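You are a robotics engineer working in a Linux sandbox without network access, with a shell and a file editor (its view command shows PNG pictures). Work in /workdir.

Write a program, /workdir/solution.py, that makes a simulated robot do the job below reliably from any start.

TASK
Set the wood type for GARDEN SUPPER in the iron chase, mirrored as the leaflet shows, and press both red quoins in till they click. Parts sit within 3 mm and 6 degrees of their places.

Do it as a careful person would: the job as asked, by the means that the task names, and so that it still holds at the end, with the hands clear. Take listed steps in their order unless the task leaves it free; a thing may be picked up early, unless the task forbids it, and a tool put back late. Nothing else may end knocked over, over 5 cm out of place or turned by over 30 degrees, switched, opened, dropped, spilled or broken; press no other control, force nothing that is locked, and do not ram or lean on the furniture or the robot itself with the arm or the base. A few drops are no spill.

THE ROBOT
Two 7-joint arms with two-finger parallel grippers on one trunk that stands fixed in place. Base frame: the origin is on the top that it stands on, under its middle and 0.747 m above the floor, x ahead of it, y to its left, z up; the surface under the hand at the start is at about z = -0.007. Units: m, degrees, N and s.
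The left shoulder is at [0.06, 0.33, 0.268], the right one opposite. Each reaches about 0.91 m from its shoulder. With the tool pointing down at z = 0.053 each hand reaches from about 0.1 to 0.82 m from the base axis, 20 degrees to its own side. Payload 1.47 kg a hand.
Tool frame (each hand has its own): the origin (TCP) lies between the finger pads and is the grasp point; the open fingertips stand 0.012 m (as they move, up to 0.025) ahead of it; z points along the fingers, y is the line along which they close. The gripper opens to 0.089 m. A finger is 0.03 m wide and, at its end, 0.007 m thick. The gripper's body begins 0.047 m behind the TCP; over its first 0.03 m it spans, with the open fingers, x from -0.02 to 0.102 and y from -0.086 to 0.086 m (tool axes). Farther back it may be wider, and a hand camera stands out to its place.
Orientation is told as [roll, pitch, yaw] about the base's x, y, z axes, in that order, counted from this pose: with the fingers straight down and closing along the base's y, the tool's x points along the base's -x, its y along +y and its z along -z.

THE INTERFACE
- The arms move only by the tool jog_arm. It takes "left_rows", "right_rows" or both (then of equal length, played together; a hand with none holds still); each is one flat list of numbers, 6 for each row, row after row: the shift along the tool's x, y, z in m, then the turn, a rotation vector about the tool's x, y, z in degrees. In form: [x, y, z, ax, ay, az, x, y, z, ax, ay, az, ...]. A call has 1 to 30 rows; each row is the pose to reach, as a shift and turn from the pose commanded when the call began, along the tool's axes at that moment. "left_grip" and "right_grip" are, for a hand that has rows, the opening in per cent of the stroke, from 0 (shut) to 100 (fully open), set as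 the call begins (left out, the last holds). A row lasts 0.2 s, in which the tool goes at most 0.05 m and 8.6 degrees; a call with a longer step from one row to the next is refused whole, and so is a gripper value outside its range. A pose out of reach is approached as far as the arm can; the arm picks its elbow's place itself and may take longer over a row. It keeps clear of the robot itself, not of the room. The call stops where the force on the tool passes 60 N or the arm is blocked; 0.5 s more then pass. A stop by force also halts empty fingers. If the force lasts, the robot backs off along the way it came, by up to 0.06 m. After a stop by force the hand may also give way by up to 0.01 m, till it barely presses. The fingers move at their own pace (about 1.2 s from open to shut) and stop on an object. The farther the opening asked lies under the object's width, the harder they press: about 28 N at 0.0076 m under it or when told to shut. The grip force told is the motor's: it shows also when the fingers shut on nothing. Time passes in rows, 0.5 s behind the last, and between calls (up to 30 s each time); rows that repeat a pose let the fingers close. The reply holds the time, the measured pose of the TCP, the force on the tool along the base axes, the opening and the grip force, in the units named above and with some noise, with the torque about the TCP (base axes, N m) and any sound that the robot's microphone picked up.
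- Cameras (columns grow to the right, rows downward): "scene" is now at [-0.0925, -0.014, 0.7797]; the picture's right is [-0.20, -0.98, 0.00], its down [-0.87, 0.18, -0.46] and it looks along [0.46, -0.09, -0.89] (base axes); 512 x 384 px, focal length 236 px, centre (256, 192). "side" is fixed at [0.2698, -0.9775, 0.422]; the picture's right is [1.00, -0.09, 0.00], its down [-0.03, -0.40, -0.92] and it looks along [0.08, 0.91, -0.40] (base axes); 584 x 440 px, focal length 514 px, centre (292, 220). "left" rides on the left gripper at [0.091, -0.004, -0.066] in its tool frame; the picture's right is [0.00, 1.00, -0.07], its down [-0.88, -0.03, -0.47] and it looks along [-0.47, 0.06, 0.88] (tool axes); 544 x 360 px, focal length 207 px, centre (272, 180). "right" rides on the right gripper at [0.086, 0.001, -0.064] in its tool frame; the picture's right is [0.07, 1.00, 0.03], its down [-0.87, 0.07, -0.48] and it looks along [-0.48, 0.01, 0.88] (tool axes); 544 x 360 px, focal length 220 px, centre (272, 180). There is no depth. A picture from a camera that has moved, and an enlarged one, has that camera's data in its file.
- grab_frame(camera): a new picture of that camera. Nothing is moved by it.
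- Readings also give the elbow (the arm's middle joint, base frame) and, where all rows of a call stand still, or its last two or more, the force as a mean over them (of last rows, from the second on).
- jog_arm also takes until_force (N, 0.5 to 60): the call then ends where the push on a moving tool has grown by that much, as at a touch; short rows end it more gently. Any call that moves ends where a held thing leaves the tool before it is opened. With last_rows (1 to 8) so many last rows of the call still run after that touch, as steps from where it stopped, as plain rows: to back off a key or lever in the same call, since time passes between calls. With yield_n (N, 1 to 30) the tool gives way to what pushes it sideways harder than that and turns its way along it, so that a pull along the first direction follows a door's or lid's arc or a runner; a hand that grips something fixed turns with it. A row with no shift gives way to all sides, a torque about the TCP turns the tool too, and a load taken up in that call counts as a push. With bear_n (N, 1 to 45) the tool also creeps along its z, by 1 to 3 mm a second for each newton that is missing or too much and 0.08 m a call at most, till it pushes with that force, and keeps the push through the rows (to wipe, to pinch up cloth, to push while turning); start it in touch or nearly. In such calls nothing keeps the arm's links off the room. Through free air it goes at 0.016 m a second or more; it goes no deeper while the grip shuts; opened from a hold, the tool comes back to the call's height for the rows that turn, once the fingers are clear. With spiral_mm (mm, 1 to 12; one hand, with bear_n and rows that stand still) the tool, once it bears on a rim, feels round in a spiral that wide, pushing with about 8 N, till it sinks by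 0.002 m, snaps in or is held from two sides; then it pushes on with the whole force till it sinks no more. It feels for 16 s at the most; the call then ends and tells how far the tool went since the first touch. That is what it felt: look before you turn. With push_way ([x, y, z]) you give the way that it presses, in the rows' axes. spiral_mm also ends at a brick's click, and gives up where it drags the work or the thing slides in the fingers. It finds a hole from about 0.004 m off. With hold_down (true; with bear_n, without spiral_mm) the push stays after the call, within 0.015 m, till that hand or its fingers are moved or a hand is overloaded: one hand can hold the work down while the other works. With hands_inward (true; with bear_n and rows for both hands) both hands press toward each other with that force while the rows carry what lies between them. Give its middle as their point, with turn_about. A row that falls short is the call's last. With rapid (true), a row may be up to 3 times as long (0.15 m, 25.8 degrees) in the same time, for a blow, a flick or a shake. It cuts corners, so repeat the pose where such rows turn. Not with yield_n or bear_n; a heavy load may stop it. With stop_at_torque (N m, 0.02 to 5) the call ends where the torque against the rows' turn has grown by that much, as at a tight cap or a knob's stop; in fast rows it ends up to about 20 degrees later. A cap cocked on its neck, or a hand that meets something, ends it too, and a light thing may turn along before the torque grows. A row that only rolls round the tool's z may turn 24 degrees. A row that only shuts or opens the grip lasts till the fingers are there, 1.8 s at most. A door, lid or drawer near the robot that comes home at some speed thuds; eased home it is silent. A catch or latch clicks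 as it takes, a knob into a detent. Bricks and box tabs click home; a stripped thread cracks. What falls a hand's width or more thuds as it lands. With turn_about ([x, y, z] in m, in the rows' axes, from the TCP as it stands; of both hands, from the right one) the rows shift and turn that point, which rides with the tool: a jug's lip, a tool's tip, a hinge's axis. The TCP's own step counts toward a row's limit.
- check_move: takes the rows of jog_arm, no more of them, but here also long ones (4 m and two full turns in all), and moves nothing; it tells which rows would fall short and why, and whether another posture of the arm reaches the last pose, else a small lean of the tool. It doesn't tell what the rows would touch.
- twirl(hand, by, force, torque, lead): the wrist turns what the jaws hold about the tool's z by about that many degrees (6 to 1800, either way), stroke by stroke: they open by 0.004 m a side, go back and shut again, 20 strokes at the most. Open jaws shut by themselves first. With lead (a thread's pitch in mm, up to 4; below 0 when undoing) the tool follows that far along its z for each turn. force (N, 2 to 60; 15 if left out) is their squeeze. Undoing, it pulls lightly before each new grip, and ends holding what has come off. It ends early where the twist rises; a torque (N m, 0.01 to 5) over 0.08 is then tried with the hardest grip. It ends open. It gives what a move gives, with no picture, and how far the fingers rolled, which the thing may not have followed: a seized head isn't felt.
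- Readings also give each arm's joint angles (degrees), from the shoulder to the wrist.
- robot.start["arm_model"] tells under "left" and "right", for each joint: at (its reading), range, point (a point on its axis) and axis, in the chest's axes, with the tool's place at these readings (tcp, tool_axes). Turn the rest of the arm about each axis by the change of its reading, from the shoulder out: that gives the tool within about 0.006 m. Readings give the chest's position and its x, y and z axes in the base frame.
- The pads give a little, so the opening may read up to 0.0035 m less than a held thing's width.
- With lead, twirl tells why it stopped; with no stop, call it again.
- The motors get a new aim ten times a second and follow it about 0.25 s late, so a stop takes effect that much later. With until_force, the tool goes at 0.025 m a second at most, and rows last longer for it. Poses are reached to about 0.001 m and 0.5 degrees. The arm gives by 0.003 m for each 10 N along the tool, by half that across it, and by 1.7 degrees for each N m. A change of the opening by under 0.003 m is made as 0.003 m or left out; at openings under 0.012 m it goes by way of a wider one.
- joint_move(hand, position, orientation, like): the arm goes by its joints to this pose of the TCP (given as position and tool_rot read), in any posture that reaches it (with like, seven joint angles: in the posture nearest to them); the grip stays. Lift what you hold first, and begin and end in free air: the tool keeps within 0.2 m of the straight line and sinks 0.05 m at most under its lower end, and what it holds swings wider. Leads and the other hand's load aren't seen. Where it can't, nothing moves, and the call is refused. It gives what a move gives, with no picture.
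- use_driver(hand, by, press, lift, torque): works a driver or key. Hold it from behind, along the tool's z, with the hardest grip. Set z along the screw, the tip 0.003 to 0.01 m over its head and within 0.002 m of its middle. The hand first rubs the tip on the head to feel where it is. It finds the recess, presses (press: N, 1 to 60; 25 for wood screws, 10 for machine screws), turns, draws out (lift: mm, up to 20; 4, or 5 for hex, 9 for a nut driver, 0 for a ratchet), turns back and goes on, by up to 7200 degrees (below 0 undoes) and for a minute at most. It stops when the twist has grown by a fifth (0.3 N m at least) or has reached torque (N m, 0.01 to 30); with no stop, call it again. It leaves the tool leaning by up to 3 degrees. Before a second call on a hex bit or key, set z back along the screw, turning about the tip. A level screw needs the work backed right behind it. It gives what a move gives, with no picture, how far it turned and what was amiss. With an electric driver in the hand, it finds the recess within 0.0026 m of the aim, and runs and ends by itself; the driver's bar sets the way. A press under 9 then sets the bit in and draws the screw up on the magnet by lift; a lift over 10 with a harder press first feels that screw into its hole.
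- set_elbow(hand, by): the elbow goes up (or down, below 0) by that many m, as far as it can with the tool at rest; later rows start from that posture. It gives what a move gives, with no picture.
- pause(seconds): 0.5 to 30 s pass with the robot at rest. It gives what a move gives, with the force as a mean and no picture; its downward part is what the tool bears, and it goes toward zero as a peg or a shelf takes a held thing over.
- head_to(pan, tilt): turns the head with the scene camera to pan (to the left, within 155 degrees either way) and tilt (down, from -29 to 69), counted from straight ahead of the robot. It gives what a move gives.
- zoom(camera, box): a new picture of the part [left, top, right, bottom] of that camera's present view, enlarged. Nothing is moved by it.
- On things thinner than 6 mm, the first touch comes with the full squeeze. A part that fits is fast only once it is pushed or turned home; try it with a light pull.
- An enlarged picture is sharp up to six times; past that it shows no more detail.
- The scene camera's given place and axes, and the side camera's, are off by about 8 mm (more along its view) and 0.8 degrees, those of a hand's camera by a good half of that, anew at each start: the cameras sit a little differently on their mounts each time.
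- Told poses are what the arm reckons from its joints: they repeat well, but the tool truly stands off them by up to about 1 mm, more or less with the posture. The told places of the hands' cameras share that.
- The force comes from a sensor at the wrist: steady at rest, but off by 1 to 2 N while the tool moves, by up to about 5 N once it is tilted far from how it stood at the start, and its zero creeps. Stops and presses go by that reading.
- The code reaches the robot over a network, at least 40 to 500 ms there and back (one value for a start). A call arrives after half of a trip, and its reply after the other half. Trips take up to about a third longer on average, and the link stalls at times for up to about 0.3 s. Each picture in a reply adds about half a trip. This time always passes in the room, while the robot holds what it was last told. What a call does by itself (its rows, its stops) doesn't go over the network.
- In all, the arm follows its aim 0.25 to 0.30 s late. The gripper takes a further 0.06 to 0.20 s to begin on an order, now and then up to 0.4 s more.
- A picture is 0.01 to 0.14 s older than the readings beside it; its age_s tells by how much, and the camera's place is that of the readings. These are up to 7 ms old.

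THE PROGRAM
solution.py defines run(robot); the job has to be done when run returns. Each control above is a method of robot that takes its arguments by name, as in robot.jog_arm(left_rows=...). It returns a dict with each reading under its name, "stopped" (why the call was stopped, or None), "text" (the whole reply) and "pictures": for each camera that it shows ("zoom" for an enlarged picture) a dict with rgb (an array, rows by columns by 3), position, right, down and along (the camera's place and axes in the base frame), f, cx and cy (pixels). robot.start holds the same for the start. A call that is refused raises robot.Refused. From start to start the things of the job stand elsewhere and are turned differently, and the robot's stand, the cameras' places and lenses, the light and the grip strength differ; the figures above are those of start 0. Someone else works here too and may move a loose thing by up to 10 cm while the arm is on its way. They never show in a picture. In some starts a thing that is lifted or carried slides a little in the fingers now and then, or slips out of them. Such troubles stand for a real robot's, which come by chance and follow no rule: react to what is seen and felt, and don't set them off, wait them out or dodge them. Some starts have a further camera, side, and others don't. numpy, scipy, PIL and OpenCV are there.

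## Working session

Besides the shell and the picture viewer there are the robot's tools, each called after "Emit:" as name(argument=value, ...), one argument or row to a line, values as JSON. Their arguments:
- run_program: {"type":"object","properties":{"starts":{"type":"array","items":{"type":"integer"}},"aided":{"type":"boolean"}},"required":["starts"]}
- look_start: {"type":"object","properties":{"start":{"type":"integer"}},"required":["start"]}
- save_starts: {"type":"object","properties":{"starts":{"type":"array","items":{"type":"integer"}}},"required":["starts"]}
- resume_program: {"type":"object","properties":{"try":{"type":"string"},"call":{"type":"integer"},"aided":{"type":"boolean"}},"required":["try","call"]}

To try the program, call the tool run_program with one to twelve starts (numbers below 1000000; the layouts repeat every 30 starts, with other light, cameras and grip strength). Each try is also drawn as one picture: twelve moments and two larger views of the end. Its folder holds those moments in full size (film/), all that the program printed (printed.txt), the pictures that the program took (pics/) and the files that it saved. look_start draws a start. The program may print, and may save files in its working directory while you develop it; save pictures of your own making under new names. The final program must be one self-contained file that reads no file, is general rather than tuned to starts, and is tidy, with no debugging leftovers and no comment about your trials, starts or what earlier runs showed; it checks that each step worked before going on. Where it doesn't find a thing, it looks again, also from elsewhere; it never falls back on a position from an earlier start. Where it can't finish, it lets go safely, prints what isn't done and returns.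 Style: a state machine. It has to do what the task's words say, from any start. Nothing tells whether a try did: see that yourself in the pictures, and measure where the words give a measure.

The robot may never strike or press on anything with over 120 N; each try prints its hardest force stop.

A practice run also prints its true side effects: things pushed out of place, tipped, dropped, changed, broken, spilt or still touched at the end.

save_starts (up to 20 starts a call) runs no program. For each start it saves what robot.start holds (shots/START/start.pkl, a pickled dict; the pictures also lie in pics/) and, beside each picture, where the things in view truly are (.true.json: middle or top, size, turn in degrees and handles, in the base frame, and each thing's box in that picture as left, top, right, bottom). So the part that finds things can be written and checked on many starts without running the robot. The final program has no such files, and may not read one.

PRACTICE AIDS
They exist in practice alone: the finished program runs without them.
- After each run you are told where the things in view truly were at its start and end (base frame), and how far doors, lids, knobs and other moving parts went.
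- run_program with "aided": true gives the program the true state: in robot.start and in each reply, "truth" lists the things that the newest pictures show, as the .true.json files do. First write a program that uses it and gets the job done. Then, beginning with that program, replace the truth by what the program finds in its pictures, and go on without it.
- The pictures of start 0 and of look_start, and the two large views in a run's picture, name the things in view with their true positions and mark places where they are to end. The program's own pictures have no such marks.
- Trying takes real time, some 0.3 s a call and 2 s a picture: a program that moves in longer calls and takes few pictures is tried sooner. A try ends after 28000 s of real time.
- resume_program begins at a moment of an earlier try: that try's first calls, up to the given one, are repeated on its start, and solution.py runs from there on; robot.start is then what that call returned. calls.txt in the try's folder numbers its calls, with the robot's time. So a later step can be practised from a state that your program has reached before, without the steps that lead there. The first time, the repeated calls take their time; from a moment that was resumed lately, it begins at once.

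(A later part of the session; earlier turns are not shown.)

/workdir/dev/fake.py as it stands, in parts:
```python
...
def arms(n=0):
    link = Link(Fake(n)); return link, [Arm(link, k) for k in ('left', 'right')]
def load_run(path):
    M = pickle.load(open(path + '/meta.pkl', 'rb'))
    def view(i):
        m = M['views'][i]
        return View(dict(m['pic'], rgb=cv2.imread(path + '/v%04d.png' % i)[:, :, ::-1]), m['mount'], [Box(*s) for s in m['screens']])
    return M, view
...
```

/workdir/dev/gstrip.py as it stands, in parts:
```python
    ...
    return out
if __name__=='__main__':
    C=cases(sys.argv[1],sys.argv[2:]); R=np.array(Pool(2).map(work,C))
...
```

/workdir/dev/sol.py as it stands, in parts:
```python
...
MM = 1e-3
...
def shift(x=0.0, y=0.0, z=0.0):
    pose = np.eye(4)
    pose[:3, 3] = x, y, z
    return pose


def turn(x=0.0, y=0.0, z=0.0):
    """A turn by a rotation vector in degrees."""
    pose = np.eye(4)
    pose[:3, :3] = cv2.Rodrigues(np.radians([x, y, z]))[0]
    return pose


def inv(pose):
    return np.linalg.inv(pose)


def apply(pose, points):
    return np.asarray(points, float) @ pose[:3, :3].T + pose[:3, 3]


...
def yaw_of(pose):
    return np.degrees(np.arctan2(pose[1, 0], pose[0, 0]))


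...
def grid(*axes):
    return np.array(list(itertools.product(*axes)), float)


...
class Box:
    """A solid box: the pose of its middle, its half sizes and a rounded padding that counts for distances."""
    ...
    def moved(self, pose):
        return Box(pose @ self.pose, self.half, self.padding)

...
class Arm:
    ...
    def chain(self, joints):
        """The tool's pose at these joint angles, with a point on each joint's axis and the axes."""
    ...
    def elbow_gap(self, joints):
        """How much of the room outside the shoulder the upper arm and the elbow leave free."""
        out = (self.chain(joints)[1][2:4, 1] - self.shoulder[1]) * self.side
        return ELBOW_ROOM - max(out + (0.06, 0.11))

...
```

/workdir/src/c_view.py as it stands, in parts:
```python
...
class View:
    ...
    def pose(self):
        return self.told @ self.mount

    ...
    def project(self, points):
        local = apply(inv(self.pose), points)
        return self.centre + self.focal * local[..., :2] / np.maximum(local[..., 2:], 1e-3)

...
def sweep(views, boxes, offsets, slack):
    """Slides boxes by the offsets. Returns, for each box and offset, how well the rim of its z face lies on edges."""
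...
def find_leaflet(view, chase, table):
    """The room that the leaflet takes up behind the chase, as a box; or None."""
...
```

```bash
cd /workdir; sed -n 60,204p src/f_room.py; sed -n 220,282p src/f_room.py
```

```text
# ---------------------------------------------------------------- the work place

CARRY_HEIGHT = 0.05                     # of the lowest point of hand and load, over the table
DETOURS = (None, None, (0.28, -0.17, -0.13), (0.33, 0, -0.1))  # from the left shoulder
CLEAR_WIDTH = 0.45                      # from the chase to where other things may stand on the left
ROOM_WIDTH = 0.68                       # from the chase to where a wall may be on the left
CLUTTER_HEIGHT = 0.07
MAST = Box.between((-0.06, 0, 0), (-0.04, 0, 0.8), 0.04)


class Bench:
    """What is known of the work place, and the ways through it."""

    def __init__(self, arms):
        self.arms = arms
        self.table = 0.0
        self.body = [MAST] + [Box.between(arm.shoulder * (1, 1, 0), arm.shoulder, 0.058) for arm in arms]
        self.fixtures = self.body
        self.clutter, self.bumps = [], []
        self.chase, self.chase_shape = None, ChaseShape(1.0)
        self.slots, self.loose = [], []
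        self.at_work = list(arms)

    @property
    def scale(self):
        return self.chase_shape.scale

    def set_backdrop(self, leaflet):
        """Keeps the arms off the leaflet, if it was seen, off the walls and off what stands beside the work."""
        x, y = self.chase[:2, 3]
        wall = Box.between((0, -1.5, -0.1), (0.5, 1.5, 1.5))
        left = wall.moved(shift(y=max(y + ROOM_WIDTH, self.arms[0].shoulder[1] + ELBOW_ROOM - 0.02)) @ turn(z=90))
        if leaflet:
            top = leaflet.pose @ shift(leaflet.half[0], 0, leaflet.half[2])
            self.fixtures = self.body + [left, wall.moved(shift(*top[:2, 3]) @ turn(z=yaw_of(top) / 2)), leaflet]
        else:
            self.fixtures = self.body + [left, wall.moved(shift(x + 0.2) @ turn(y=LEAFLET_LEAN / 2))]
        self.clutter = [Box.between((x - 0.15, y + CLEAR_WIDTH, -1), (1.5, 1.5, self.table + CLUTTER_HEIGHT))]

    def covers(self, point):
        """Whether a point lies in the work area or just beside it."""
        x, y = point[:2] - self.chase[:2, 3]
        return abs(y) < CLEAR_WIDTH + 0.09 and -0.42 < x < 0.33

    def spots(self, start):
        """Points all over the work area, the nearest to that one first."""
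        spots = grid((-0.19, -0.02, 0.15), np.arange(-3, 4) * 0.15) + self.chase[:2, 3]
        return sorted(spots, key=lambda spot: norm(spot - start[:2]))

    def strays(self):
        """The loose parts that lie in or on the chase."""
        inside = Box(self.chase, (*self.chase_shape.outer - 5 * MM, 1))
        spots = grid(np.linspace(-1, 1, 9), (-1, 1), (-1, 1))
        return [part for part in self.loose
                if part.credible and inside.distance(apply(part.pose, spots * part.shape.half)).min() < 0]

    def has_room_for(self, part):
        """Whether a sighting can be that of a loose part: in the work area, on the table and inside nothing else."""
        solids = self.forme() + self.fixtures + [self.chase_shape.plate.grown(3 * MM).moved(self.chase)]
        return (part.box.corners()[:, 2].min() > self.table - 0.012 and self.covers(part.pose[:3, 3])
                and all(box.distance(part.pose[:3, 3]) > 0 for box in solids))

    def filled(self):
        return [slot for slot in self.slots if slot.filled is not None]

    def front_row(self):
        """The filled slots of the newest row."""
        filled = self.filled()
        return [slot for slot in filled if slot.row == filled[-1].row]

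    def room_left(self):
        """How far the newest row could slide from its place toward the near wall."""
        slot = self.filled()[-1]
        return slot.pose[1, 3] - slot.shape.half[1] + self.chase_shape.inner[1]

    def drag_strips(self):
        """Notes each strip as lagging at least as much as the blocks behind it."""
        for strip in (slot for slot in self.filled() if slot.kind == "strip"):
            lag = min(slot.lag for slot in self.filled() if 0 <= strip.row - slot.row < 2)
            strip.filled = shift(y=lag) @ strip.pose

    def contents(self, without=None):
        """The parts that are set, in the chase's frame."""
        return [slot.shape.bounds.moved(slot.filled) for slot in self.filled() if slot is not without]

    def forme(self, without=None):
        return [box.moved(self.chase) for box in self.chase_shape.walls + self.contents(without)]

    def things(self, without=None):
        loose = [part.box for part in self.loose if part is not without and part.credible]
        return [self.chase_shape.plate.moved(self.chase)] + self.forme() + loose

    def clearance(self, pose, spheres, boxes):
        """The least distance of spheres that ride with a pose from these boxes and the table."""
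        points = apply(pose, spheres[:, :3])
        near = [box.distance(points) for box in boxes if box.distance(pose[:3, 3]) < 0.35]
        return (np.min(near + [points[:, 2] - self.table], axis=0) - spheres[:, 3]).min()

    def obstacles(self, arm):
        """The fixtures, the clutter, where an arm met something, and the shoulder of the other arm, which is parked."""
        bulge = arm.shoulder * (1, -1, 1) + (0.02, 0.072 * arm.side, 0)
        return self.fixtures + self.clutter + self.bumps + [Box.between(bulge, bulge + (0, 0, 0.05), 0.065)]

    def forearm_gap(self, arm, joints):
        forearm = np.linspace(*arm.chain(joints)[1][3:5], 6)
        return min(box.distance(forearm).min() for box in self.obstacles(arm)) - 0.05

    def park(self, arm):
        """Takes an arm up in front of its shoulder, out of the scene camera's way."""
        goal = shift(*arm.shoulder + (0.25, 0.07 * arm.side, 0.13)) @ turn(z=180) @ DOWN
        if self._go(arm, goal, None):
            self.at_work.remove(arm)

    def park_all(self, but=None):
        for arm in sorted(self.at_work, key=lambda arm: -arm.pose[1, 3] * arm.side):
            if arm is not but:
                self.park(arm)

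    def travel(self, arm, goal, load=None):
        """Takes the tool to a pose over all that lies on the table. `load` is the box that it holds."""
        self.park_all(but=arm)
        self.at_work = [arm] + [other for other in self.at_work if other is not arm]
        return self._go(arm, goal, load)

    def _go(self, arm, goal, load):
        """Takes the tool into the open, swings it over by the joints, if need be by a detour, and brings it down."""
        joints = arm.solve(goal)
        if joints is None:
            return False
        spheres = hand_spheres(arm.opening)
        if load:
            spheres = np.vstack([spheres, np.c_[load.corners(), np.zeros(8)]])
        bumps = len(self.bumps)
        for way_out, swings, way_in in self._routes(arm, goal, joints, spheres):
            free = self._follow(arm, way_out)
            if free and all(self._swing(arm, *swing) for swing in swings):
                return self._follow(arm, way_in)
            if len(self.bumps) > bumps or (load and arm.link.slipped):
                break
            if not free:
                self._unfold(arm, spheres)
        return False


    def _swing(self, arm, pose, joints):
        """Swings an arm over and returns whether it arrived; if it meets something, it goes back and keeps off."""
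        start = arm.aim, arm.joints
        stopped = arm.swing(pose, joints)
        if stopped not in (None, "refused") and SLIP not in stopped:
            self.bumps.append(Box(arm.pose @ shift(z=-0.12), (0.02, 0.02, 0.12)))
            arm.swing(*start)
        return not stopped

    def _into_the_open(self, arm, pose, joints, spheres, height):
        """The way from a pose up to that height and away from the robot's body; and the joint angles at its end."""
        lift = height - self.clearance(pose, spheres, [])
        if self.clearance(shift(z=max(lift, 0)) @ pose, spheres, self.clutter) < 0.02:
            lift += CLUTTER_HEIGHT + 0.025 - height
        lift *= lift > 1 * MM
        nearest = min(self.body, key=lambda box: box.distance(pose[:3, 3]))
        ways = unit((pose - nearest.pose)[:2, 3]), unit(apply(pose, WRIST[-1, :3])[:2] - arm.shoulder[:2])
        least_slack = min(arm.slack(joints) - 1, 2)
        for retreat, away in [(0, ways[0]), *itertools.product((0.03, 0.06, 0.1, 0.14), ways)]:
            end = shift(*away * retreat, lift) @ pose
            found = arm.solve_near(joints, end)
            if (found is not None and found[3] < MOST_FOLD and arm.slack(found) > least_slack
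                    and self.clearance(end, spheres, self.body) > 0.025):
                break
        way = [pose] + [shift(*away * 0.01, lift) @ pose] * bool(lift and retreat) + [end] * bool(lift or retreat)
        return way, joints if found is None else found

    def _unfold(self, arm, spheres):
        """Frees an arm caught at the ends of its joints: the elbow opens, the wrist turns back, the hand rises."""
        here = arm.chain(arm.joints)[0]
        eased = np.clip(arm.joints, arm.limits[:, 0] + 12, arm.limits[:, 1] - 12)
        for elbow, shoulder in itertools.product((-10, -5), (0, -4, 4, -8)):
            pose = arm.chain(eased + (0, shoulder, 0, elbow, 0, 0, 0))[0] @ inv(here) @ arm.aim
            rise = self.clearance(arm.aim, spheres, []) + 0.02 - self.clearance(pose, spheres, [])
            pose = shift(z=max(0, rise)) @ pose
            if self.clearance(pose, spheres, self.obstacles(arm)) > 0.015 and arm.reaches(pose):
                arm.move(pose, step=0.01, until_force=8)
                return

    def _passable(self, arm, one, other, spheres):
        """Whether the even way from one posture to the other is clear, or no nearer to anything than its ends."""
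        postures = np.linspace(one, other, 5 + int(abs(other - one).max() / 12))
        poses = [arm.chain(joints)[0] for joints in postures]
        gaps = np.array([(self.clearance(pose, spheres, self.obstacles(arm)) - 0.02,
                          self.clearance(pose, spheres, []) - 0.044,
                          self.forearm_gap(arm, joints) - 0.02,
                          arm.elbow_gap(joints)) for pose, joints in zip(poses, postures)])
        bow = norm((poses[len(poses) // 2] - (poses[0] + poses[-1]) / 2)[:3, 3])
        return bow < 0.16 and (gaps.min(axis=0) > np.minimum(0, np.minimum(gaps[0], gaps[-1])) - 4 * MM).all()

    @staticmethod
    def _follow(arm, way):
        """Moves the tool on from the first pose of a way, through the others; returns whether it arrived."""
        if len(way) == 1:
            return True
        if (len(way) > 2 and not arm.reaches(*way[1:])) or arm.move(*way[1:], way[-1]):
            return False
        if norm((arm.pose - way[-1])[:3, 3]) > 5 * MM or angle_between(arm.pose, way[-1]) > 3:
            arm.aim = arm.pose
            return False
        return True
```

View /workdir/runs/036_start119/film.png

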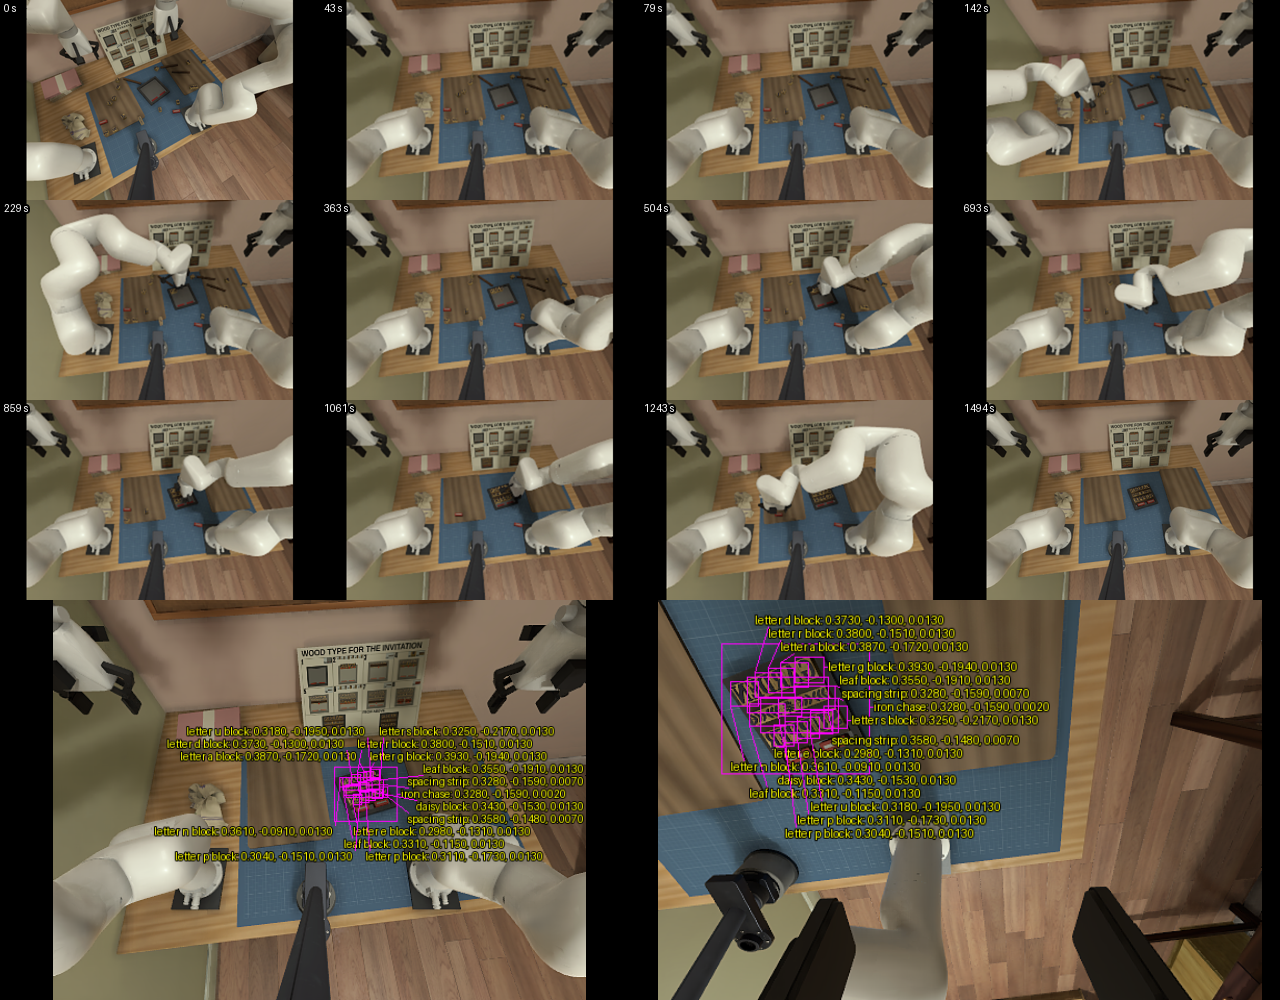

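```bash
cd /workdir; grep -h "blocked" runs/0[23]*/printed.txt | cut -c1-130 | tail -12; grep -l "blocked" runs/0[23]*/printed.txt; sed -n 1,21p src/e_arm.py; sed -n '/    def swing/,$p' src/e_arm.py; sed -n '/    def chain/,/    def solve(/p' src/e_arm.py; cat dev/fake.py | head -60
```

```text
558|999   STOP joint_move stopped (left hand): the arm was blocked (hand on something outside); the commanded pose is now the meas
561|1004   STOP joint_move stopped (left hand): the arm was blocked; the commanded pose is now the measured one
564|1009   STOP joint_move stopped (left hand): the arm was blocked; the commanded pose is now the measured one
565|1010   STOP joint_move stopped (left hand): the arm was blocked; the commanded pose is now the measured one
571|1020   STOP joint_move stopped (left hand): the arm was blocked; the commanded pose is now the measured one
572|1022   STOP joint_move stopped (left hand): the arm was blocked; the commanded pose is now the measured one
889|1774   STOP jog_arm stopped in row 9 (left hand): the arm was blocked (forearm on something outside); the commanded pose is no
900|1788   STOP jog_arm stopped in row 9 (left hand): the arm was blocked (forearm on something outside); the commanded pose is no
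955|1908   STOP jog_arm stopped in row 7 (left hand): the arm was blocked (forearm on something outside); the commanded pose is no
960|1915   STOP jog_arm stopped in row 7 (left hand): the arm was blocked (forearm on something outside); the commanded pose is no
149|326   STOP joint_move stopped (left hand): the arm was blocked (forearm on something outside); the commanded pose is now the m
149|326   swing stopped (left hand): the arm was blocked (forearm on something outside); the commanded pose is now the measured on
runs/020_start2/printed.txt
runs/025_start14/printed.txt
runs/036_start119/printed.txt


# ---------------------------------------------------------------- the robot

DOWN = np.diag([-1.0, 1.0, -1.0, 1.0])  # the tool pointing down and closing along y
STROKE = 88.7 * MM
FINGER_HALF_WIDTH = 15 * MM
TIP_THICKNESS = 7.3 * MM
SHUT_TIP = 5.5 * MM                     # from the TCP to where a shut fingertip pushes
RIB_THICKNESS = 14 * MM                 # of a finger with the rib on its back
RIB_START = 7 * MM                      # from the fingertip
WRIST = np.array([(0, 0, -165, 42), (0, 0, -210, 42), (0, 0, -255, 45)]) * MM  # spheres, in the tool frame
SLIP = "left the tool"                  # in the reason for a stop
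MOST_INWARD = 98                        # degrees that an arm may turn toward the mast
MOST_FOLD = 168                         # degrees of the elbow, for a move by the joints
ELBOW_ROOM = 0.26                       # that an arm may take up outside its shoulder, where a wall may be


def tip_length(opening):
    """How far the fingertips stand ahead of the TCP; they swing on links."""
    return np.sqrt((55 * MM) ** 2 - (opening / 2 - 9 * MM) ** 2) - 30 * MM
    def swing(self, pose, joints):
        """Goes to a pose by the joints. Returns why it did not get there, or None."""
        angles = Rotation.from_matrix((pose @ DOWN)[:3, :3]).as_euler("xyz", degrees=True)
        try:
            stopped = self.link.call("joint_move", hand=self.name, position=pose[:3, 3].tolist(),
                                     orientation=angles.tolist(), like=joints.tolist())["stopped"]
        except self.link.robot.Refused:
            return "refused"
        self.aim = self.pose if stopped else pose
        return stopped
    def chain(self, joints):
        """The tool's pose at these joint angles, with a point on each joint's axis and the axes."""
        rotation, offset, points, axes = np.eye(3), np.zeros(3), [], []
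        for point, axis, angle in zip(self.points, self.axes, np.radians(joints - self.rest_joints)):
            points.append(rotation @ point + offset)
            axes.append(rotation @ axis)
            rotation = rotation @ cv2.Rodrigues(axis * angle)[0]
            offset = points[-1] - rotation @ point
        moved = shift(*offset)
        moved[:3, :3] = rotation
        return moved @ self.rest_tool, np.array(points), np.array(axes)

    def solve(self, pose):
import pickle, sys, numpy as np
sys.path.insert(0, '/workdir/dev')
from sol import *
np.set_printoptions(precision=3, suppress=True, linewidth=200)
class Fake:
    class Refused(Exception): pass
    def __init__(s, n): s.start = pickle.load(open('/workdir/shots/%d/start.pkl' % n, 'rb'))
    def grab_frame(s, camera): return dict(s.start, text='')
def arms(n=0):
    link = Link(Fake(n)); return link, [Arm(link, k) for k in ('left', 'right')]
def load_run(path):
    M = pickle.load(open(path + '/meta.pkl', 'rb'))
    def view(i):
        m = M['views'][i]
        return View(dict(m['pic'], rgb=cv2.imread(path + '/v%04d.png' % i)[:, :, ::-1]), m['mount'], [Box(*s) for s in m['screens']])
    return M, view
def draw(v, parts, color=(0, 255, 0)):
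    im = np.clip(v.rgb[:, :, ::-1], 0, 255).astype(np.uint8).copy()
    for p in parts:
        for q in v.project(apply(p.pose, p.shape.outline(apply(inv(p.pose), v.eye), False)[0])): cv2.circle(im, (int(q[0] + .5), int(q[1] + .5)), 0, color, -1)
    return im
```

```bash
cd /workdir; grep -h "  swing" runs/036_start119/printed.txt | cut -c1-20,140-330 | head -3; grep -h survey runs/036_start119/printed.txt | sed 's/.*leaflet/leaflet/'; cat > /tmp/w.py <<'EOF'
import sys; sys.path.insert(0,'/workdir/dev')
from fake import *
link,(L,R)=arms(29)
for q in ([-16.2,-39.9,0.2,123,0.2,96.8,-16],[49.1,-49.5,0,165.2,-19.1,88,143.8]):
    t,p,a=L.chain(np.array(q)); print(q,L.elbow_gap(np.array(q))); print(p)
print(L.limits)
EOF
python3 /tmp/w.py; ls runs/036_start119/film
```

```text
107|244   swing None  36.  -72.9]
149|326   swing stop-39.9   0.3 123.    0.3  96.8 -16. ] [ 49.1 -49.5   0.  165.2 -19.1  88.  143.8] [ 20.6 -45.9   2.6 149.2 -10.8  90.9  82.1]
leaflet [ 583.8 -164.6   -6.3]
[-16.2, -39.9, 0.2, 123, 0.2, 96.8, -16] 0.1914141306708656
[[ 0.06   0.33   0.268]
 [ 0.06   0.33   0.268]
 [-0.121  0.278  0.493]
 [-0.082  0.289  0.526]
 [ 0.236  0.38   0.644]
 [ 0.236  0.38   0.644]
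 [ 0.309  0.401  0.548]]
[49.1, -49.5, 0, 165.2, -19.1, 88, 143.8] 0.007323379666954122
[[ 0.06   0.33   0.268]
 [ 0.06   0.33   0.268]
 [-0.086  0.498  0.458]
 [-0.064  0.473  0.498]
 [ 0.16   0.214  0.419]
 [ 0.16   0.214  0.419]
 [ 0.205  0.209  0.305]]
[[-175.  175.]
 [-116.  118.]
 [-175.  175.]
 [  -3.  181.]
 [-175.  175.]
 [ -95.  178.]
 [-175.  175.]]
00_0s.png
01_43s.png
02_79s.png
03_142s.png
04_229s.png
05_363s.png
06_504s.png
07_693s.png
08_859s.png
09_1061s.png
10_1243s.png
11_1494s.png
```

```bash
cd /workdir; cat > /tmp/w.py <<'EOF'
import sys; sys.path.insert(0,'/workdir/dev')
from fake import *
link,(L,R)=arms(29)
for q in ([20.6,-45.9,2.6,149.2,-10.8,90.9,82.1],):
    t,p,a=L.chain(np.array(q)); print(q,L.elbow_gap(np.array(q))); print(p,t)
M,view=load_run('/workdir/runs/036_start119')
k=sorted(M['views'])[:4]; print(k,[M['views'][i]['pic']['f'] for i in k])
v=view(k[0]); im=cv2.resize(np.clip(v.rgb[:,:,::-1]*1.3,0,255).astype(np.uint8),None,fx=2.4,fy=2.4)
for y in (0.45,0.5,0.55,0.6,0.65):
    P=v.project(np.array([(x,y,0) for x in np.arange(-0.2,0.71,0.1)]))*2.4
    for q in P: cv2.circle(im,(int(q[0]),int(q[1])),2,(0,255,255) if y!=0.55 else (0,0,255),-1)
cv2.imwrite('/tmp/m.png',im)
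EOF
python3 /tmp/w.py
```

```text
[20.6, -45.9, 2.6, 149.2, -10.8, 90.9, 82.1] 0.09103116707381803
[[ 0.06   0.33   0.268]
 [ 0.06   0.33   0.268]
 [-0.137  0.404  0.472]
 [-0.104  0.389  0.509]
 [ 0.221  0.255  0.506]
 [ 0.221  0.255  0.506]
 [ 0.276  0.256  0.396]] [[ 0.532  0.835 -0.14   0.255]
 [ 0.828 -0.478  0.294  0.3  ]
 [ 0.178 -0.272 -0.946  0.254]
 [ 0.     0.     0.     1.   ]]
[1, 2, 6, 7] [191.1, 234.4, 253.9, 928.6]
```

View /tmp/m.png

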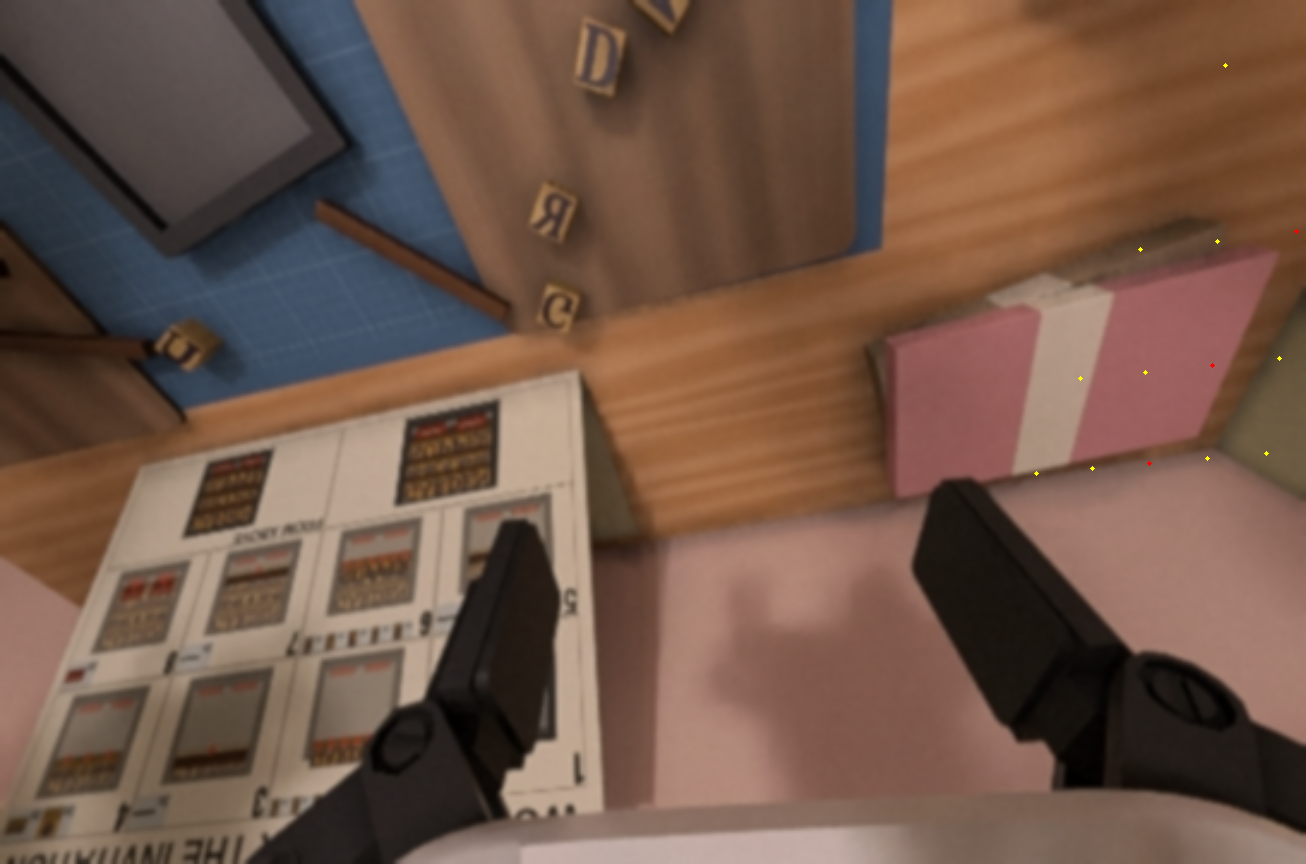

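```bash
cd /workdir; sed -i 's/v=view(k\[0\])/v=view(k[2])/; s/2\.4/2.0/g' /tmp/w.py; python3 /tmp/w.py >/dev/null
```

```text
(no output)
```

View /tmp/m.png

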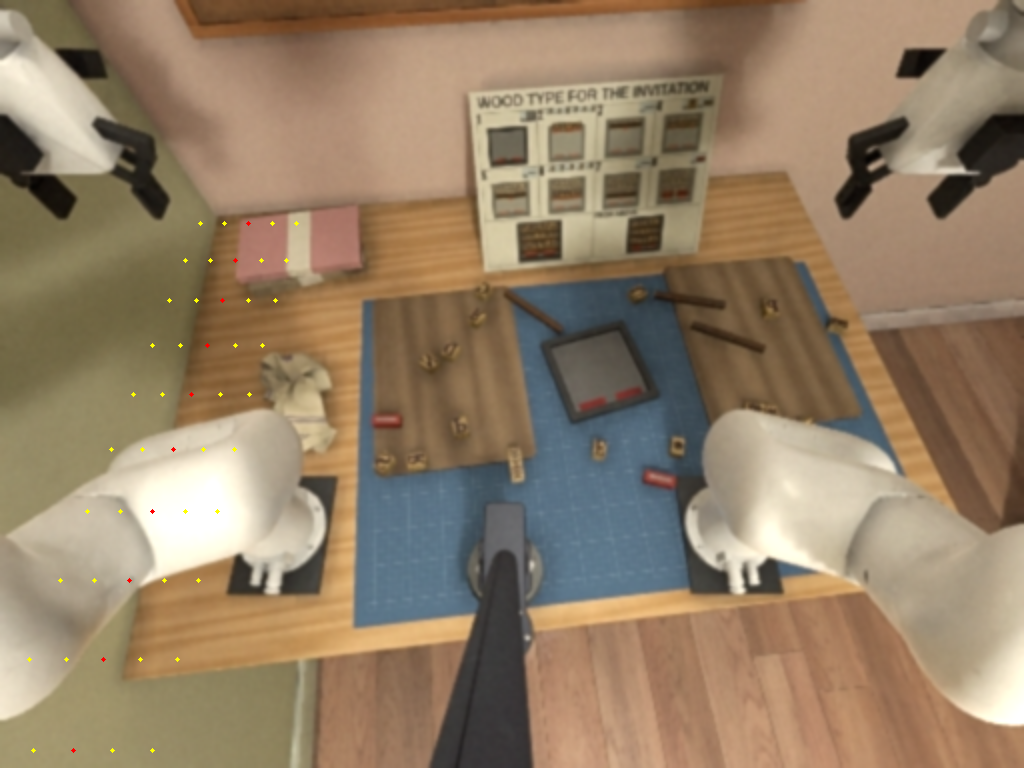

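```bash
cd /workdir; sed -n '/^def find_leaflet/,$p' src/c_view.py; sed -n '/^def level_map/,/^def peaks/p' src/d_find.py; cat > dev/walls.py <<'EOF'
import sys,glob; sys.path.insert(0,'/workdir/dev')
from fake import *
def scene_of(d):
    M,view=load_run(d)
    k=[i for i in sorted(M['views']) if M['views'][i]['pic']['position'][2]>0.7][0]
    return M,view(k)
def top(v,z,step=5e-3):
    X,Y=np.meshgrid(np.arange(0.85,-0.25,-step),np.arange(0.95,-0.95,-step),indexing='ij')
    P=v.project(np.dstack([X,Y,X*0+z]).reshape(-1,3)).reshape(*X.shape,2).astype(np.float32)
    return cv2.remap(v.rgb.astype(np.float32),P[...,0],P[...,1],cv2.INTER_LINEAR)
def dirs(): return [sorted(glob.glob('/workdir/runs/03[456]_start%d'%s))[-1] for s in range(90,120)]
if __name__=='__main__':
    T=[]
    for n,d in enumerate(dirs()):
        M,v=scene_of(d); im=top(v,M['table'],6.5e-3); im=np.clip(im*130/im[im>0].mean(),0,255).astype(np.uint8)[:,:,::-1].copy()
        px=lambda x,y:(int((0.95-y)/6.5e-3),int((0.85-x)/6.5e-3))
        for s in (1,-1): cv2.line(im,px(-.25,.59*s),px(.85,.59*s),(0,0,255),1)
        L=find_leaflet(v,M['chase'],M['table'])
        cv2.putText(im,'%d L%.0f'%(n,yaw_of(L.pose)),(2,14),0,.5,(0,255,255),1); T.append(im)
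    cv2.imwrite('/tmp/m.png',np.vstack([np.hstack(T[k:k+5]) for k in range(0,30,5)]))
EOF
python3 dev/walls.py
```

```text
def find_leaflet(view, chase, table):
    """The room that the leaflet takes up behind the chase, as a box; or None."""
    shape = LeafletShape()
    poses = [shift(*chase[:2, 3], table) @ turn(z=yaw) @ turn(y=LEAFLET_LEAN - 90) @ np.diag([size] * 3 + [1])
             for yaw in range(-16, 17, 2) for size in np.arange(0.85, 1.16, 0.05)]
    offsets = grid(np.arange(0.12, 0.36, 0.005), np.arange(-0.15, 0.15, 0.005), [0])
    scores = sweep([view], [Box(pose @ shift(shape.half[0]), shape.half) for pose in poses], offsets, 5 * MM)
    fits = [fit_edges([view], shape, shift(*offset) @ poses[number], 12 * MM, (10, 10, 0, 0, 3, 2, 3))
            for number, offset in best_places(scores, offsets, 4, 0.015)]
    pose, share = max(fits, key=lambda fit: fit[1], default=(None, 0))
    if share < 0.4:
        return None
    pose, size = split_size(pose @ shape.bounds.pose)
    return Box(pose, shape.bounds.half * size)
def level_map(view, z, step):
    """The view laid out on the level z: the picture, where it is valid, and each pixel's place."""
    corners = view.on_level(np.array([(0, 0), (0, 1), (1, 0), (1, 1)]) * (view.size - 1), z)
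    corners = np.clip(corners, *(view.on_level(view.size / 2, z) + [[-0.3], [0.3]]))
    low, high = corners.min(axis=0), corners.max(axis=0)
    x, y = np.meshgrid(np.arange(low[0], high[0], step), np.arange(low[1], high[1], step))
    places = np.dstack([x, y, np.full_like(x, z)])
    return view.sample(view.project(places)), view.shows(places.reshape(-1, 3)).reshape(x.shape), places


def peaks(values, width, least, most):
```

View /tmp/m.png

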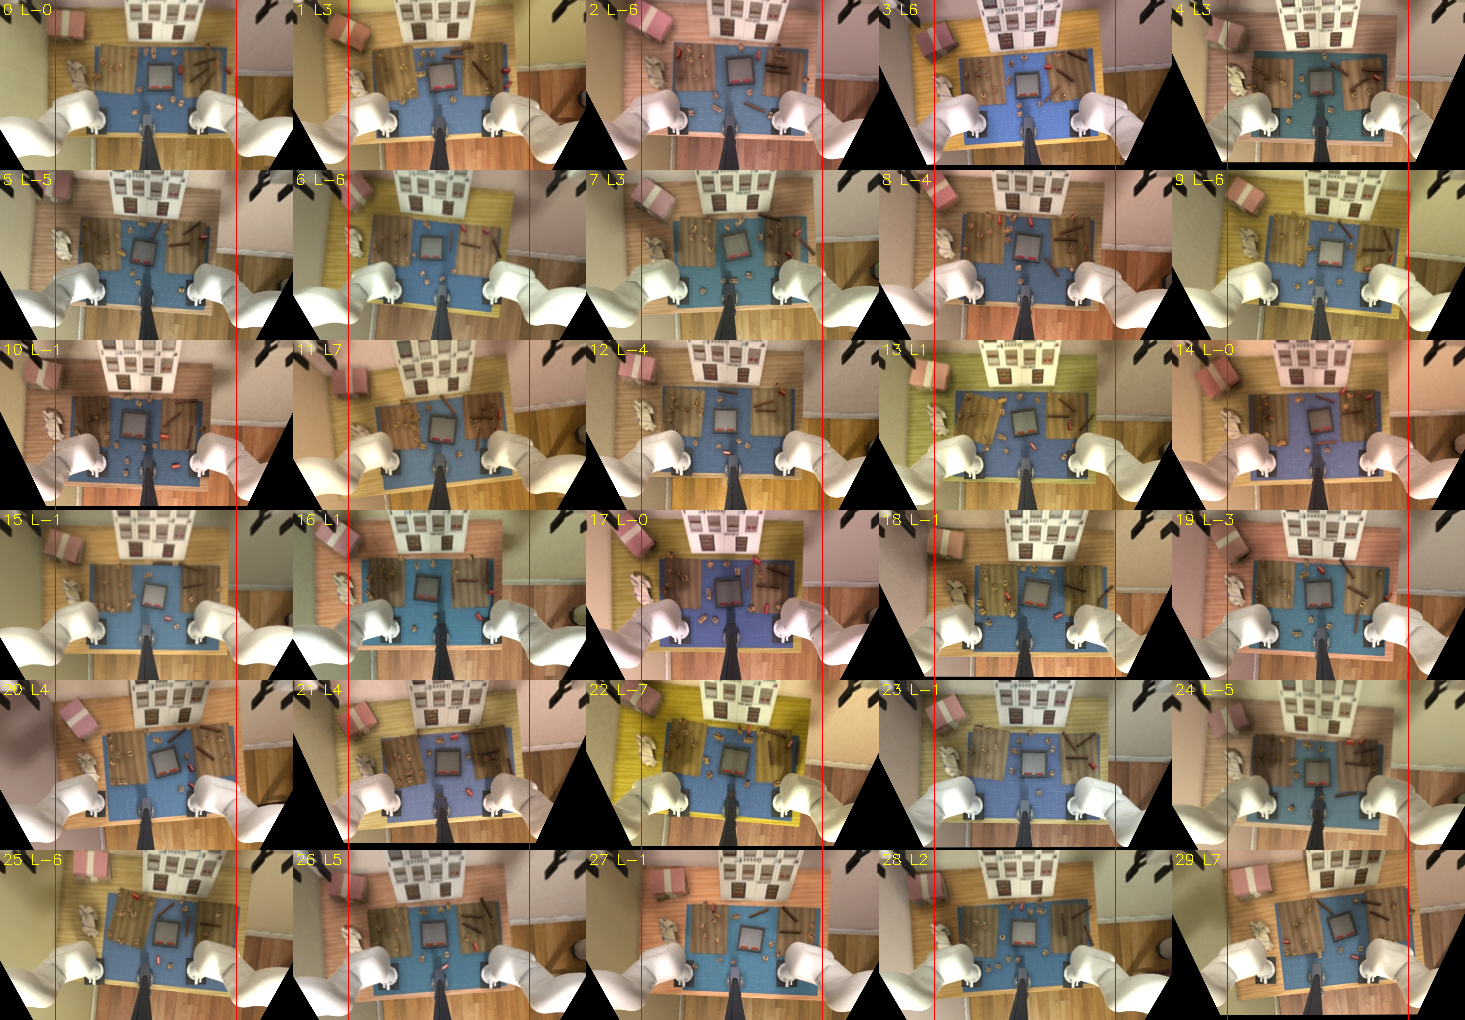

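```bash
cd /workdir; cat > /tmp/w2.py <<'EOF'
import sys,glob,re; sys.path.insert(0,'/workdir/dev')
from walls import *
from multiprocessing import Pool
def work(d):
    M,v=scene_of(d); _,view=load_run(d)
    ks=[i for i in sorted(M['views']) if M['views'][i]['pic']['position'][2]>0.7]
    v.mount=M['views'][ks[5]]['mount']
    L=None
    for k in ks[3:4]: L=find_leaflet(view(k),M['chase'],M['table'])
    L0=find_leaflet(v,M['chase'],M['table']); L=L or L0
    foot=(L.pose@shift(-L.half[0],0,L.half[2]))[:3,3]
    B=[Box(shift(foot[0]-.25,foot[1]+.1,M['table'])@turn(z=y),(hx,hy,0)) for y in np.arange(-9,9.1,.5) for hx in (.415,.42,.425,.43) for hy in (.64,.65,.66)]
    off=grid(np.arange(-.1,.1,.005),np.arange(-.12,.12,.005),[0])
    sc=sweep([v],B,off,4*MM); n,k=np.unravel_index(sc.argmax(),sc.shape); b=B[n].moved(shift(*off[k]))
    wy=lambda pose,lat,x:(lambda p,a:p[1]+(x-p[0])*np.tan(np.radians(a)))(apply(pose,(0,lat,0)),yaw_of(pose))
    lp=shift(*foot)@turn(z=yaw_of(L.pose))
    return [sc.max(),*b.half[:2],yaw_of(b.pose),yaw_of(L.pose)-yaw_of(b.pose),*(apply(inv(b.pose),foot)[:2]-b.half[:2]),apply(inv(b.pose),M['chase'][:3,3])[1]-b.half[1],wy(b.pose,b.half[1],-.1),wy(lp,.75,-.1)-wy(b.pose,b.half[1],-.1)]
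R=np.array(Pool(2).map(work,dirs()))
for n,r in enumerate(R): print(n,r)
EOF
python3 /tmp/w2.py
```

```text
0 [ 0.297  0.43   0.65  -3.5    2.451 -0.09  -0.724 -0.742  0.686 -0.   ]
1 [ 0.297  0.415  0.64   3.5    2.588 -0.112 -0.844 -0.804  0.764 -0.117]
2 [ 0.311  0.415  0.66  -5.5   10.132 -0.259 -0.66  -0.694  0.677 -0.017]
3 [ 0.304  0.415  0.64   4.    -0.117 -0.083 -0.698 -0.731  0.707  0.053]
4 [ 0.32   0.415  0.64  -1.5   -0.081 -0.078 -0.701 -0.749  0.756  0.05 ]
5 [ 0.342  0.415  0.64  -4.    -0.012 -0.114 -0.714 -0.736  0.784  0.036]
6 [ 0.282  0.42   0.65  -7.     0.936 -0.12  -0.593 -0.722  0.853  0.148]
7 [ 0.253  0.415  0.66   3.    -0.845 -0.102 -0.701 -0.681  0.619  0.056]
8 [ 0.339  0.415  0.66  -2.    -0.618 -0.101 -0.774 -0.74   0.748 -0.018]
9 [ 0.326  0.415  0.66  -8.     1.693 -0.116 -0.739 -0.739  0.734 -0.008]
10 [ 0.317  0.43   0.66  -4.5    2.35  -0.267 -0.757 -0.723  0.846 -0.032]
11 [ 0.293  0.415  0.66   3.5    3.362 -0.106 -0.774 -0.741  0.708 -0.049]
12 [  0.318   0.415   0.64   -3.    -13.444  -0.136  -0.61   -0.727   0.8     0.302]
13 [ 0.347  0.42   0.66  -1.5   -0.09  -0.094 -0.701 -0.756  0.769  0.049]
14 [  0.307   0.415   0.64   -4.5   -12.868  -0.251  -0.742  -0.756   0.773   0.174]
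15 [ 0.269  0.415  0.65  -2.     1.302 -0.072 -0.738 -0.733  0.694 -0.   ]
16 [ 0.29   0.42   0.66  -0.5    0.166 -0.07  -0.697 -0.726  0.82   0.051]
17 [ 0.345  0.43   0.64  -1.     5.223 -0.264 -0.672 -0.747  0.769  0.034]
18 [ 0.31   0.42   0.66  -5.     4.897 -0.26  -0.711 -0.697  0.659 -0.012]
19 [ 0.331  0.425  0.64  -2.5   -0.486 -0.235 -0.747 -0.727  0.758  0.008]
20 [ 0.342  0.415  0.64   6.5   -1.954 -0.12  -0.704 -0.695  0.526  0.063]
21 [ 0.281  0.415  0.65   6.    -1.049 -0.099 -0.894 -0.814  0.735 -0.137]
22 [ 0.364  0.415  0.64  -5.5   -0.701 -0.12  -0.727 -0.762  0.782  0.031]
23 [ 0.284  0.42   0.65   0.5   14.449 -0.131 -0.818 -0.736  0.678 -0.182]
24 [ 0.311  0.415  0.64  -3.5   -0.088 -0.136 -0.698 -0.75   0.78   0.053]
25 [ 0.32   0.415  0.66  -5.5   -1.238 -0.147 -0.629 -0.705  0.611  0.134]
26 [ 0.261  0.42   0.64   7.    -2.817 -0.092 -0.801 -0.781  0.764 -0.027]
27 [ 0.299  0.415  0.66  -3.     0.627 -0.078 -0.778 -0.709  0.63  -0.034]
28 [ 0.298  0.42   0.65   4.    -0.369 -0.095 -0.798 -0.728  0.694 -0.045]
29 [ 0.333  0.415  0.64   0.    17.964 -0.26  -0.75  -0.716  0.557 -0.143]
```

```bash
cd /workdir; ls -t dev/*.py | head -40 | xargs -n1 basename | tr '\n' ' '; grep -l "choose_grasp" dev/*.py; sed -n '/    def arms_for/,$p' src/f_room.py | grep -v '^\s*$' | head -22;  sed -n '/    def look(/,$p' src/f_room.py; sed -n '/^class Arm/,/    def chain/p' src/e_arm.py | head -22; sed -n '/^class Box/,/^def /p' src/a_base.py
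```

```text
walls.py sol.py gstrip.py qres.py rset.py sset.py grun.py gstat.py tail.py srun.py crun.py cshow.py lrun.py lreg.py lshow.py looks.py qall.py qcol.py mc.py allplan.py trun.py tshow.py tumb.py smoke.py fake.py x7.py ed.py x6.py t_leaflet.py t_find.py x5.py x4.py x3.py x2.py xhead.py x1.py t_glyph2.py t_glyph.py t_dims.py t_chase.py dev/allplan.py
dev/mc.py
dev/sol.py
    def arms_for(self, point):
        """The arms, the handier one for that place first."""
        return sorted(self.arms, key=lambda arm: norm(point - arm.shoulder) - 0.1 * (arm in self.at_work))
    def look(self, arms, subject, way, margin):
        """A close-up of a box with that margin round it, by a hand camera that stands that way off it; or None."""
        corners = subject.corners()
        rim = grid((-margin, margin), (-margin, margin), [0]) @ levelled(subject.pose)[:3, :3].T
        needed, wanted = ((corners[:, None] + rim * part).reshape(-1, 3) for part in (0.5, 1))
        for arm, pose in itertools.islice(self.viewpoints(arms, corners, needed, subject.pose[:3, 3] + way), 4):
            if self.travel(arm, pose):
                return arm.camera.close_up(wanted)
        return None

    def arms_for(self, point):
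        """The arms, the handier one for that place first."""
        return sorted(self.arms, key=lambda arm: norm(point - arm.shoulder) - 0.1 * (arm in self.at_work))
class Arm:
    """One arm: its readings, its kinematics and its plain moves. `aim` follows the commanded pose."""

    def __init__(self, link, name):
        self.link, self.name = link, name
        model = link.readings["arm_model"][name]
        chest = shift(*link.readings["chest position"])
        chest[:3, :3] = Rotation.from_matrix(np.transpose(link.readings["chest axes"])).as_matrix()
        self.rest_joints, self.limits = np.array(model["at"]), np.array(model["range"])
        self.points, self.axes = apply(chest, model["point"]), unit(np.array(model["axis"]) @ chest[:3, :3].T)
        self.rest_tool = chest @ shift(*model["tcp"])
        self.rest_tool[:3, :3] @= Rotation.from_matrix(np.transpose(model["tool_axes"])).as_matrix()
        self.shoulder = self.points[0]
        self.side = np.sign(self.shoulder[1])
        self.camera = Camera(link, name, lambda: self.pose, lambda: finger_screens(self.opening))
        self.aim = self.pose

    def reading(self, what):
        return np.array(self.link.readings[f"{self.name}_{what}"], float)

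    @property
    def pose(self):
class Box:
    """A solid box: the pose of its middle, its half sizes and a rounded padding that counts for distances."""

    def __init__(self, pose, half, padding=0.0):
        self.pose, self.half, self.padding = pose, np.asarray(half, float), padding

    @classmethod
    def between(cls, low, high, padding=0.0):
        low, high = np.asarray(low, float), np.asarray(high, float)
        return cls(shift(*(low + high) / 2), abs(high - low) / 2, padding)

    def moved(self, pose):
        return Box(pose @ self.pose, self.half, self.padding)

    def reframed(self, frame):
        """The same box, told in axes that differ by quarter turns."""
        return Box(self.pose @ frame, self.half @ abs(frame[:3, :3]))

    def grown(self, by):
        return Box(self.pose, self.half + by)

    def corners(self):
        return apply(self.pose, grid((-1, 1), (-1, 1), (-1, 1)) * self.half)

    def distance(self, points):
        """Signed distance of points from the surface."""
        over = abs(apply(inv(self.pose), points)) - self.half
        return norm(np.maximum(over, 0)) + np.minimum(over.max(axis=-1), 0) - self.padding

    def hides(self, points, eye):
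        back = inv(self.pose)
        points = apply(back, points)
        way = apply(back, eye) - points + 1e-12
        a, b = (-self.half - points) / way, (self.half - points) / way
        enter, leave = np.minimum(a, b).max(axis=1), np.maximum(a, b).min(axis=1)
        return (enter < leave) & (leave > 0) & (enter < 1)
```

```bash
cd /workdir; cat dev/mc.py dev/allplan.py
```

```text
from allplan import *
def one(seed):
    rng=np.random.default_rng(seed); n=seed%30; b,v=setup(n); t=time.time()
    blocks=[p for p in b.loose if p.shape.relief]; p=blocks[rng.integers(len(blocks))]; b.loose.remove(p)
    shape=p.shape if seed%7 else part_shape('quoin',b.scale)
    slot=[s for s in b.slots if s.kind==shape.kind][0]
    while True:
        roll=[turn(x=90),turn(x=180),turn(y=90),turn(y=90)][rng.integers(4 if shape.kind not in('leaf','quoin') else 2)]
        pose=shift(*p.pose[:2,3]+rng.normal(0,.03,2),p.box.corners()[:,2].min()-apply(roll,shape.bounds.corners())[:,2].min())@turn(z=rng.uniform(0,360))@roll
        q=Part(shape,pose,1)
        if min(x.distance(apply(pose,grid(*[np.linspace(-1,1,5)]*3)*shape.half)).min() for x in b.things()+b.fixtures)>.002: break
    log='%d %s(%.0f,%.0f) z%.0f:'%(seed,q.kind,*pose[:2,3]*1e3,pose[2,2]); ok=False
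    for step in range(7):
        b.loose.append(q); failed=[]
        for k in range(8):
            g=choose_grasp(b,q,slot,failed)
            if g is None or routed(b,g): break
            failed.append((g.arm,g.tool))
        if g is None: log+=' NOGRASP'; break
        log+=' %s%.1f>%.0f%s'%(g.arm.name[0],g.cost,g.progress,'k%d'%k if k else '')
        if g.rest is None: ok=True; break
        b.loose.remove(q); park=g.arm.aim; put(g.arm,g.tool@shift(z=-.04)); b.at_work=[g.arm]
        sp=np.vstack([hand_spheres(g.width),np.c_[g.load.corners(),np.zeros(8)]])
        def can(r):
            goal=shift(z=.035)@r@g.grip; j=g.arm.solve(goal); return j is not None and any(b._routes(g.arm,goal,j,sp))
        r=next(filter(can,resting_places(b,g,v)),None); put(g.arm,park)
        if r is None: log+=' NOPLACE'; break
        q=Part(q.shape,r,1)
    return ok,step,log+' %.0fs'%(time.time()-t)
if __name__=='__main__':
    R=Pool(2).map(one,range(int(sys.argv[1]),int(sys.argv[2])),1)
    print(np.bincount([r[1] for r in R if r[0]]))
    for ok,step,log in R:
        if not ok or step>3: print(log)
import sys,json,glob,time; sys.path.insert(0,'/workdir/dev')
from fake import *
from multiprocessing import Pool
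np.set_printoptions(precision=0)
def tk(t):
    k = t['name'].replace('letter ', '').replace(' block', '').replace('spacing ', ''); return k.upper() if len(k) == 1 else k
def setup(n):
    link,A=arms(n); b=Bench(A)
    T=json.load(open(glob.glob('/workdir/shots/%d/pics/*scene.true.json'%n)[0])); T=T if isinstance(T,list) else [v for v in T.values() if isinstance(v,list)][0]
    c=[t for t in T if 'chase' in t['name']][0]; sc=max(c['size'])/.17
    b.chase_shape=ChaseShape(sc); b.chase=shift(*c['centre'])@turn(z=c['yaw']); b.table=c['centre'][2]-.0095*sc; b.slots=lay_out(sc)
    v=View(Fake(n).start['pictures']['scene']); b.set_backdrop(find_leaflet(v,b.chase,b.table))
    b.loose=[Part(part_shape(tk(t),sc),shift(*t['centre'])@shift(z=-.0012*(tk(t)!='strip'))@turn(z=t['yaw']),1) for t in T if tk(t) in SIZES]
    for a in A: put(a,shift(*a.shoulder+(0.25,0.07*a.side,0.13))@turn(z=180)@DOWN)
    b.at_work=[]
    return b,v
def put(a,pose):
    r=a.link.readings; r[a.name+'_joint angles']=a.solve(pose); r[a.name+'_position']=pose[:3,3]
    r[a.name+'_tool_rot']=Rotation.from_matrix((pose@DOWN)[:3,:3]).as_euler('xyz',degrees=True); a.aim=pose
def routed(b,g):
    goal=g.tool@shift(z=-.05); return any(b._routes(g.arm,goal,g.arm.solve(goal),hand_spheres(STROKE)))
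def one(n):
    b,v=setup(n); out=[]
    for p in b.loose:
        if p.pose[0,3]>.24 and p.pose[0,3]-b.chase[0,3]<.13: continue
        t=time.time(); ac=levelled(p.box.pose)[:3,1]*.06; nv=0
        for w in (ac,-ac):
            cs=p.box.corners(); rim=grid((-.02,.02),(-.02,.02),[0])@levelled(p.pose)[:3,:3].T
            nv+=next(b.viewpoints(b.arms_for(p.pose[:3,3]),cs,(cs[:,None]+rim).reshape(-1,3),p.pose[:3,3]+w+(0,0,.17)),None) is not None
        slot=[s for s in b.slots if s.kind==p.kind][0]; failed=[]
        for k in range(6):
            g=choose_grasp(b,p,slot,failed)
            if g is None or routed(b,g): break
            failed.append((g.arm,g.tool))
        if nv<2 or g is None or k or g.rest is not None or g.cost>3.3:
            out.append('%s(%.0f,%.0f)%s %s'%(p.kind,*p.pose[:2,3]*1e3,'' if nv==2 else ' views%d'%nv,'NONE' if g is None else '%s%.1f%s%s'%(g.arm.name[0],g.cost,'' if g.rest is None else 'M','' if not k else ' k%d'%k)))
    return '%d: %s'%(n,'; '.join(out)) if out else ''
if __name__=='__main__':
    for s in Pool(2).imap(one,list(map(int,sys.argv[1:])) or range(30)):
        if s: print(s,flush=True)
```

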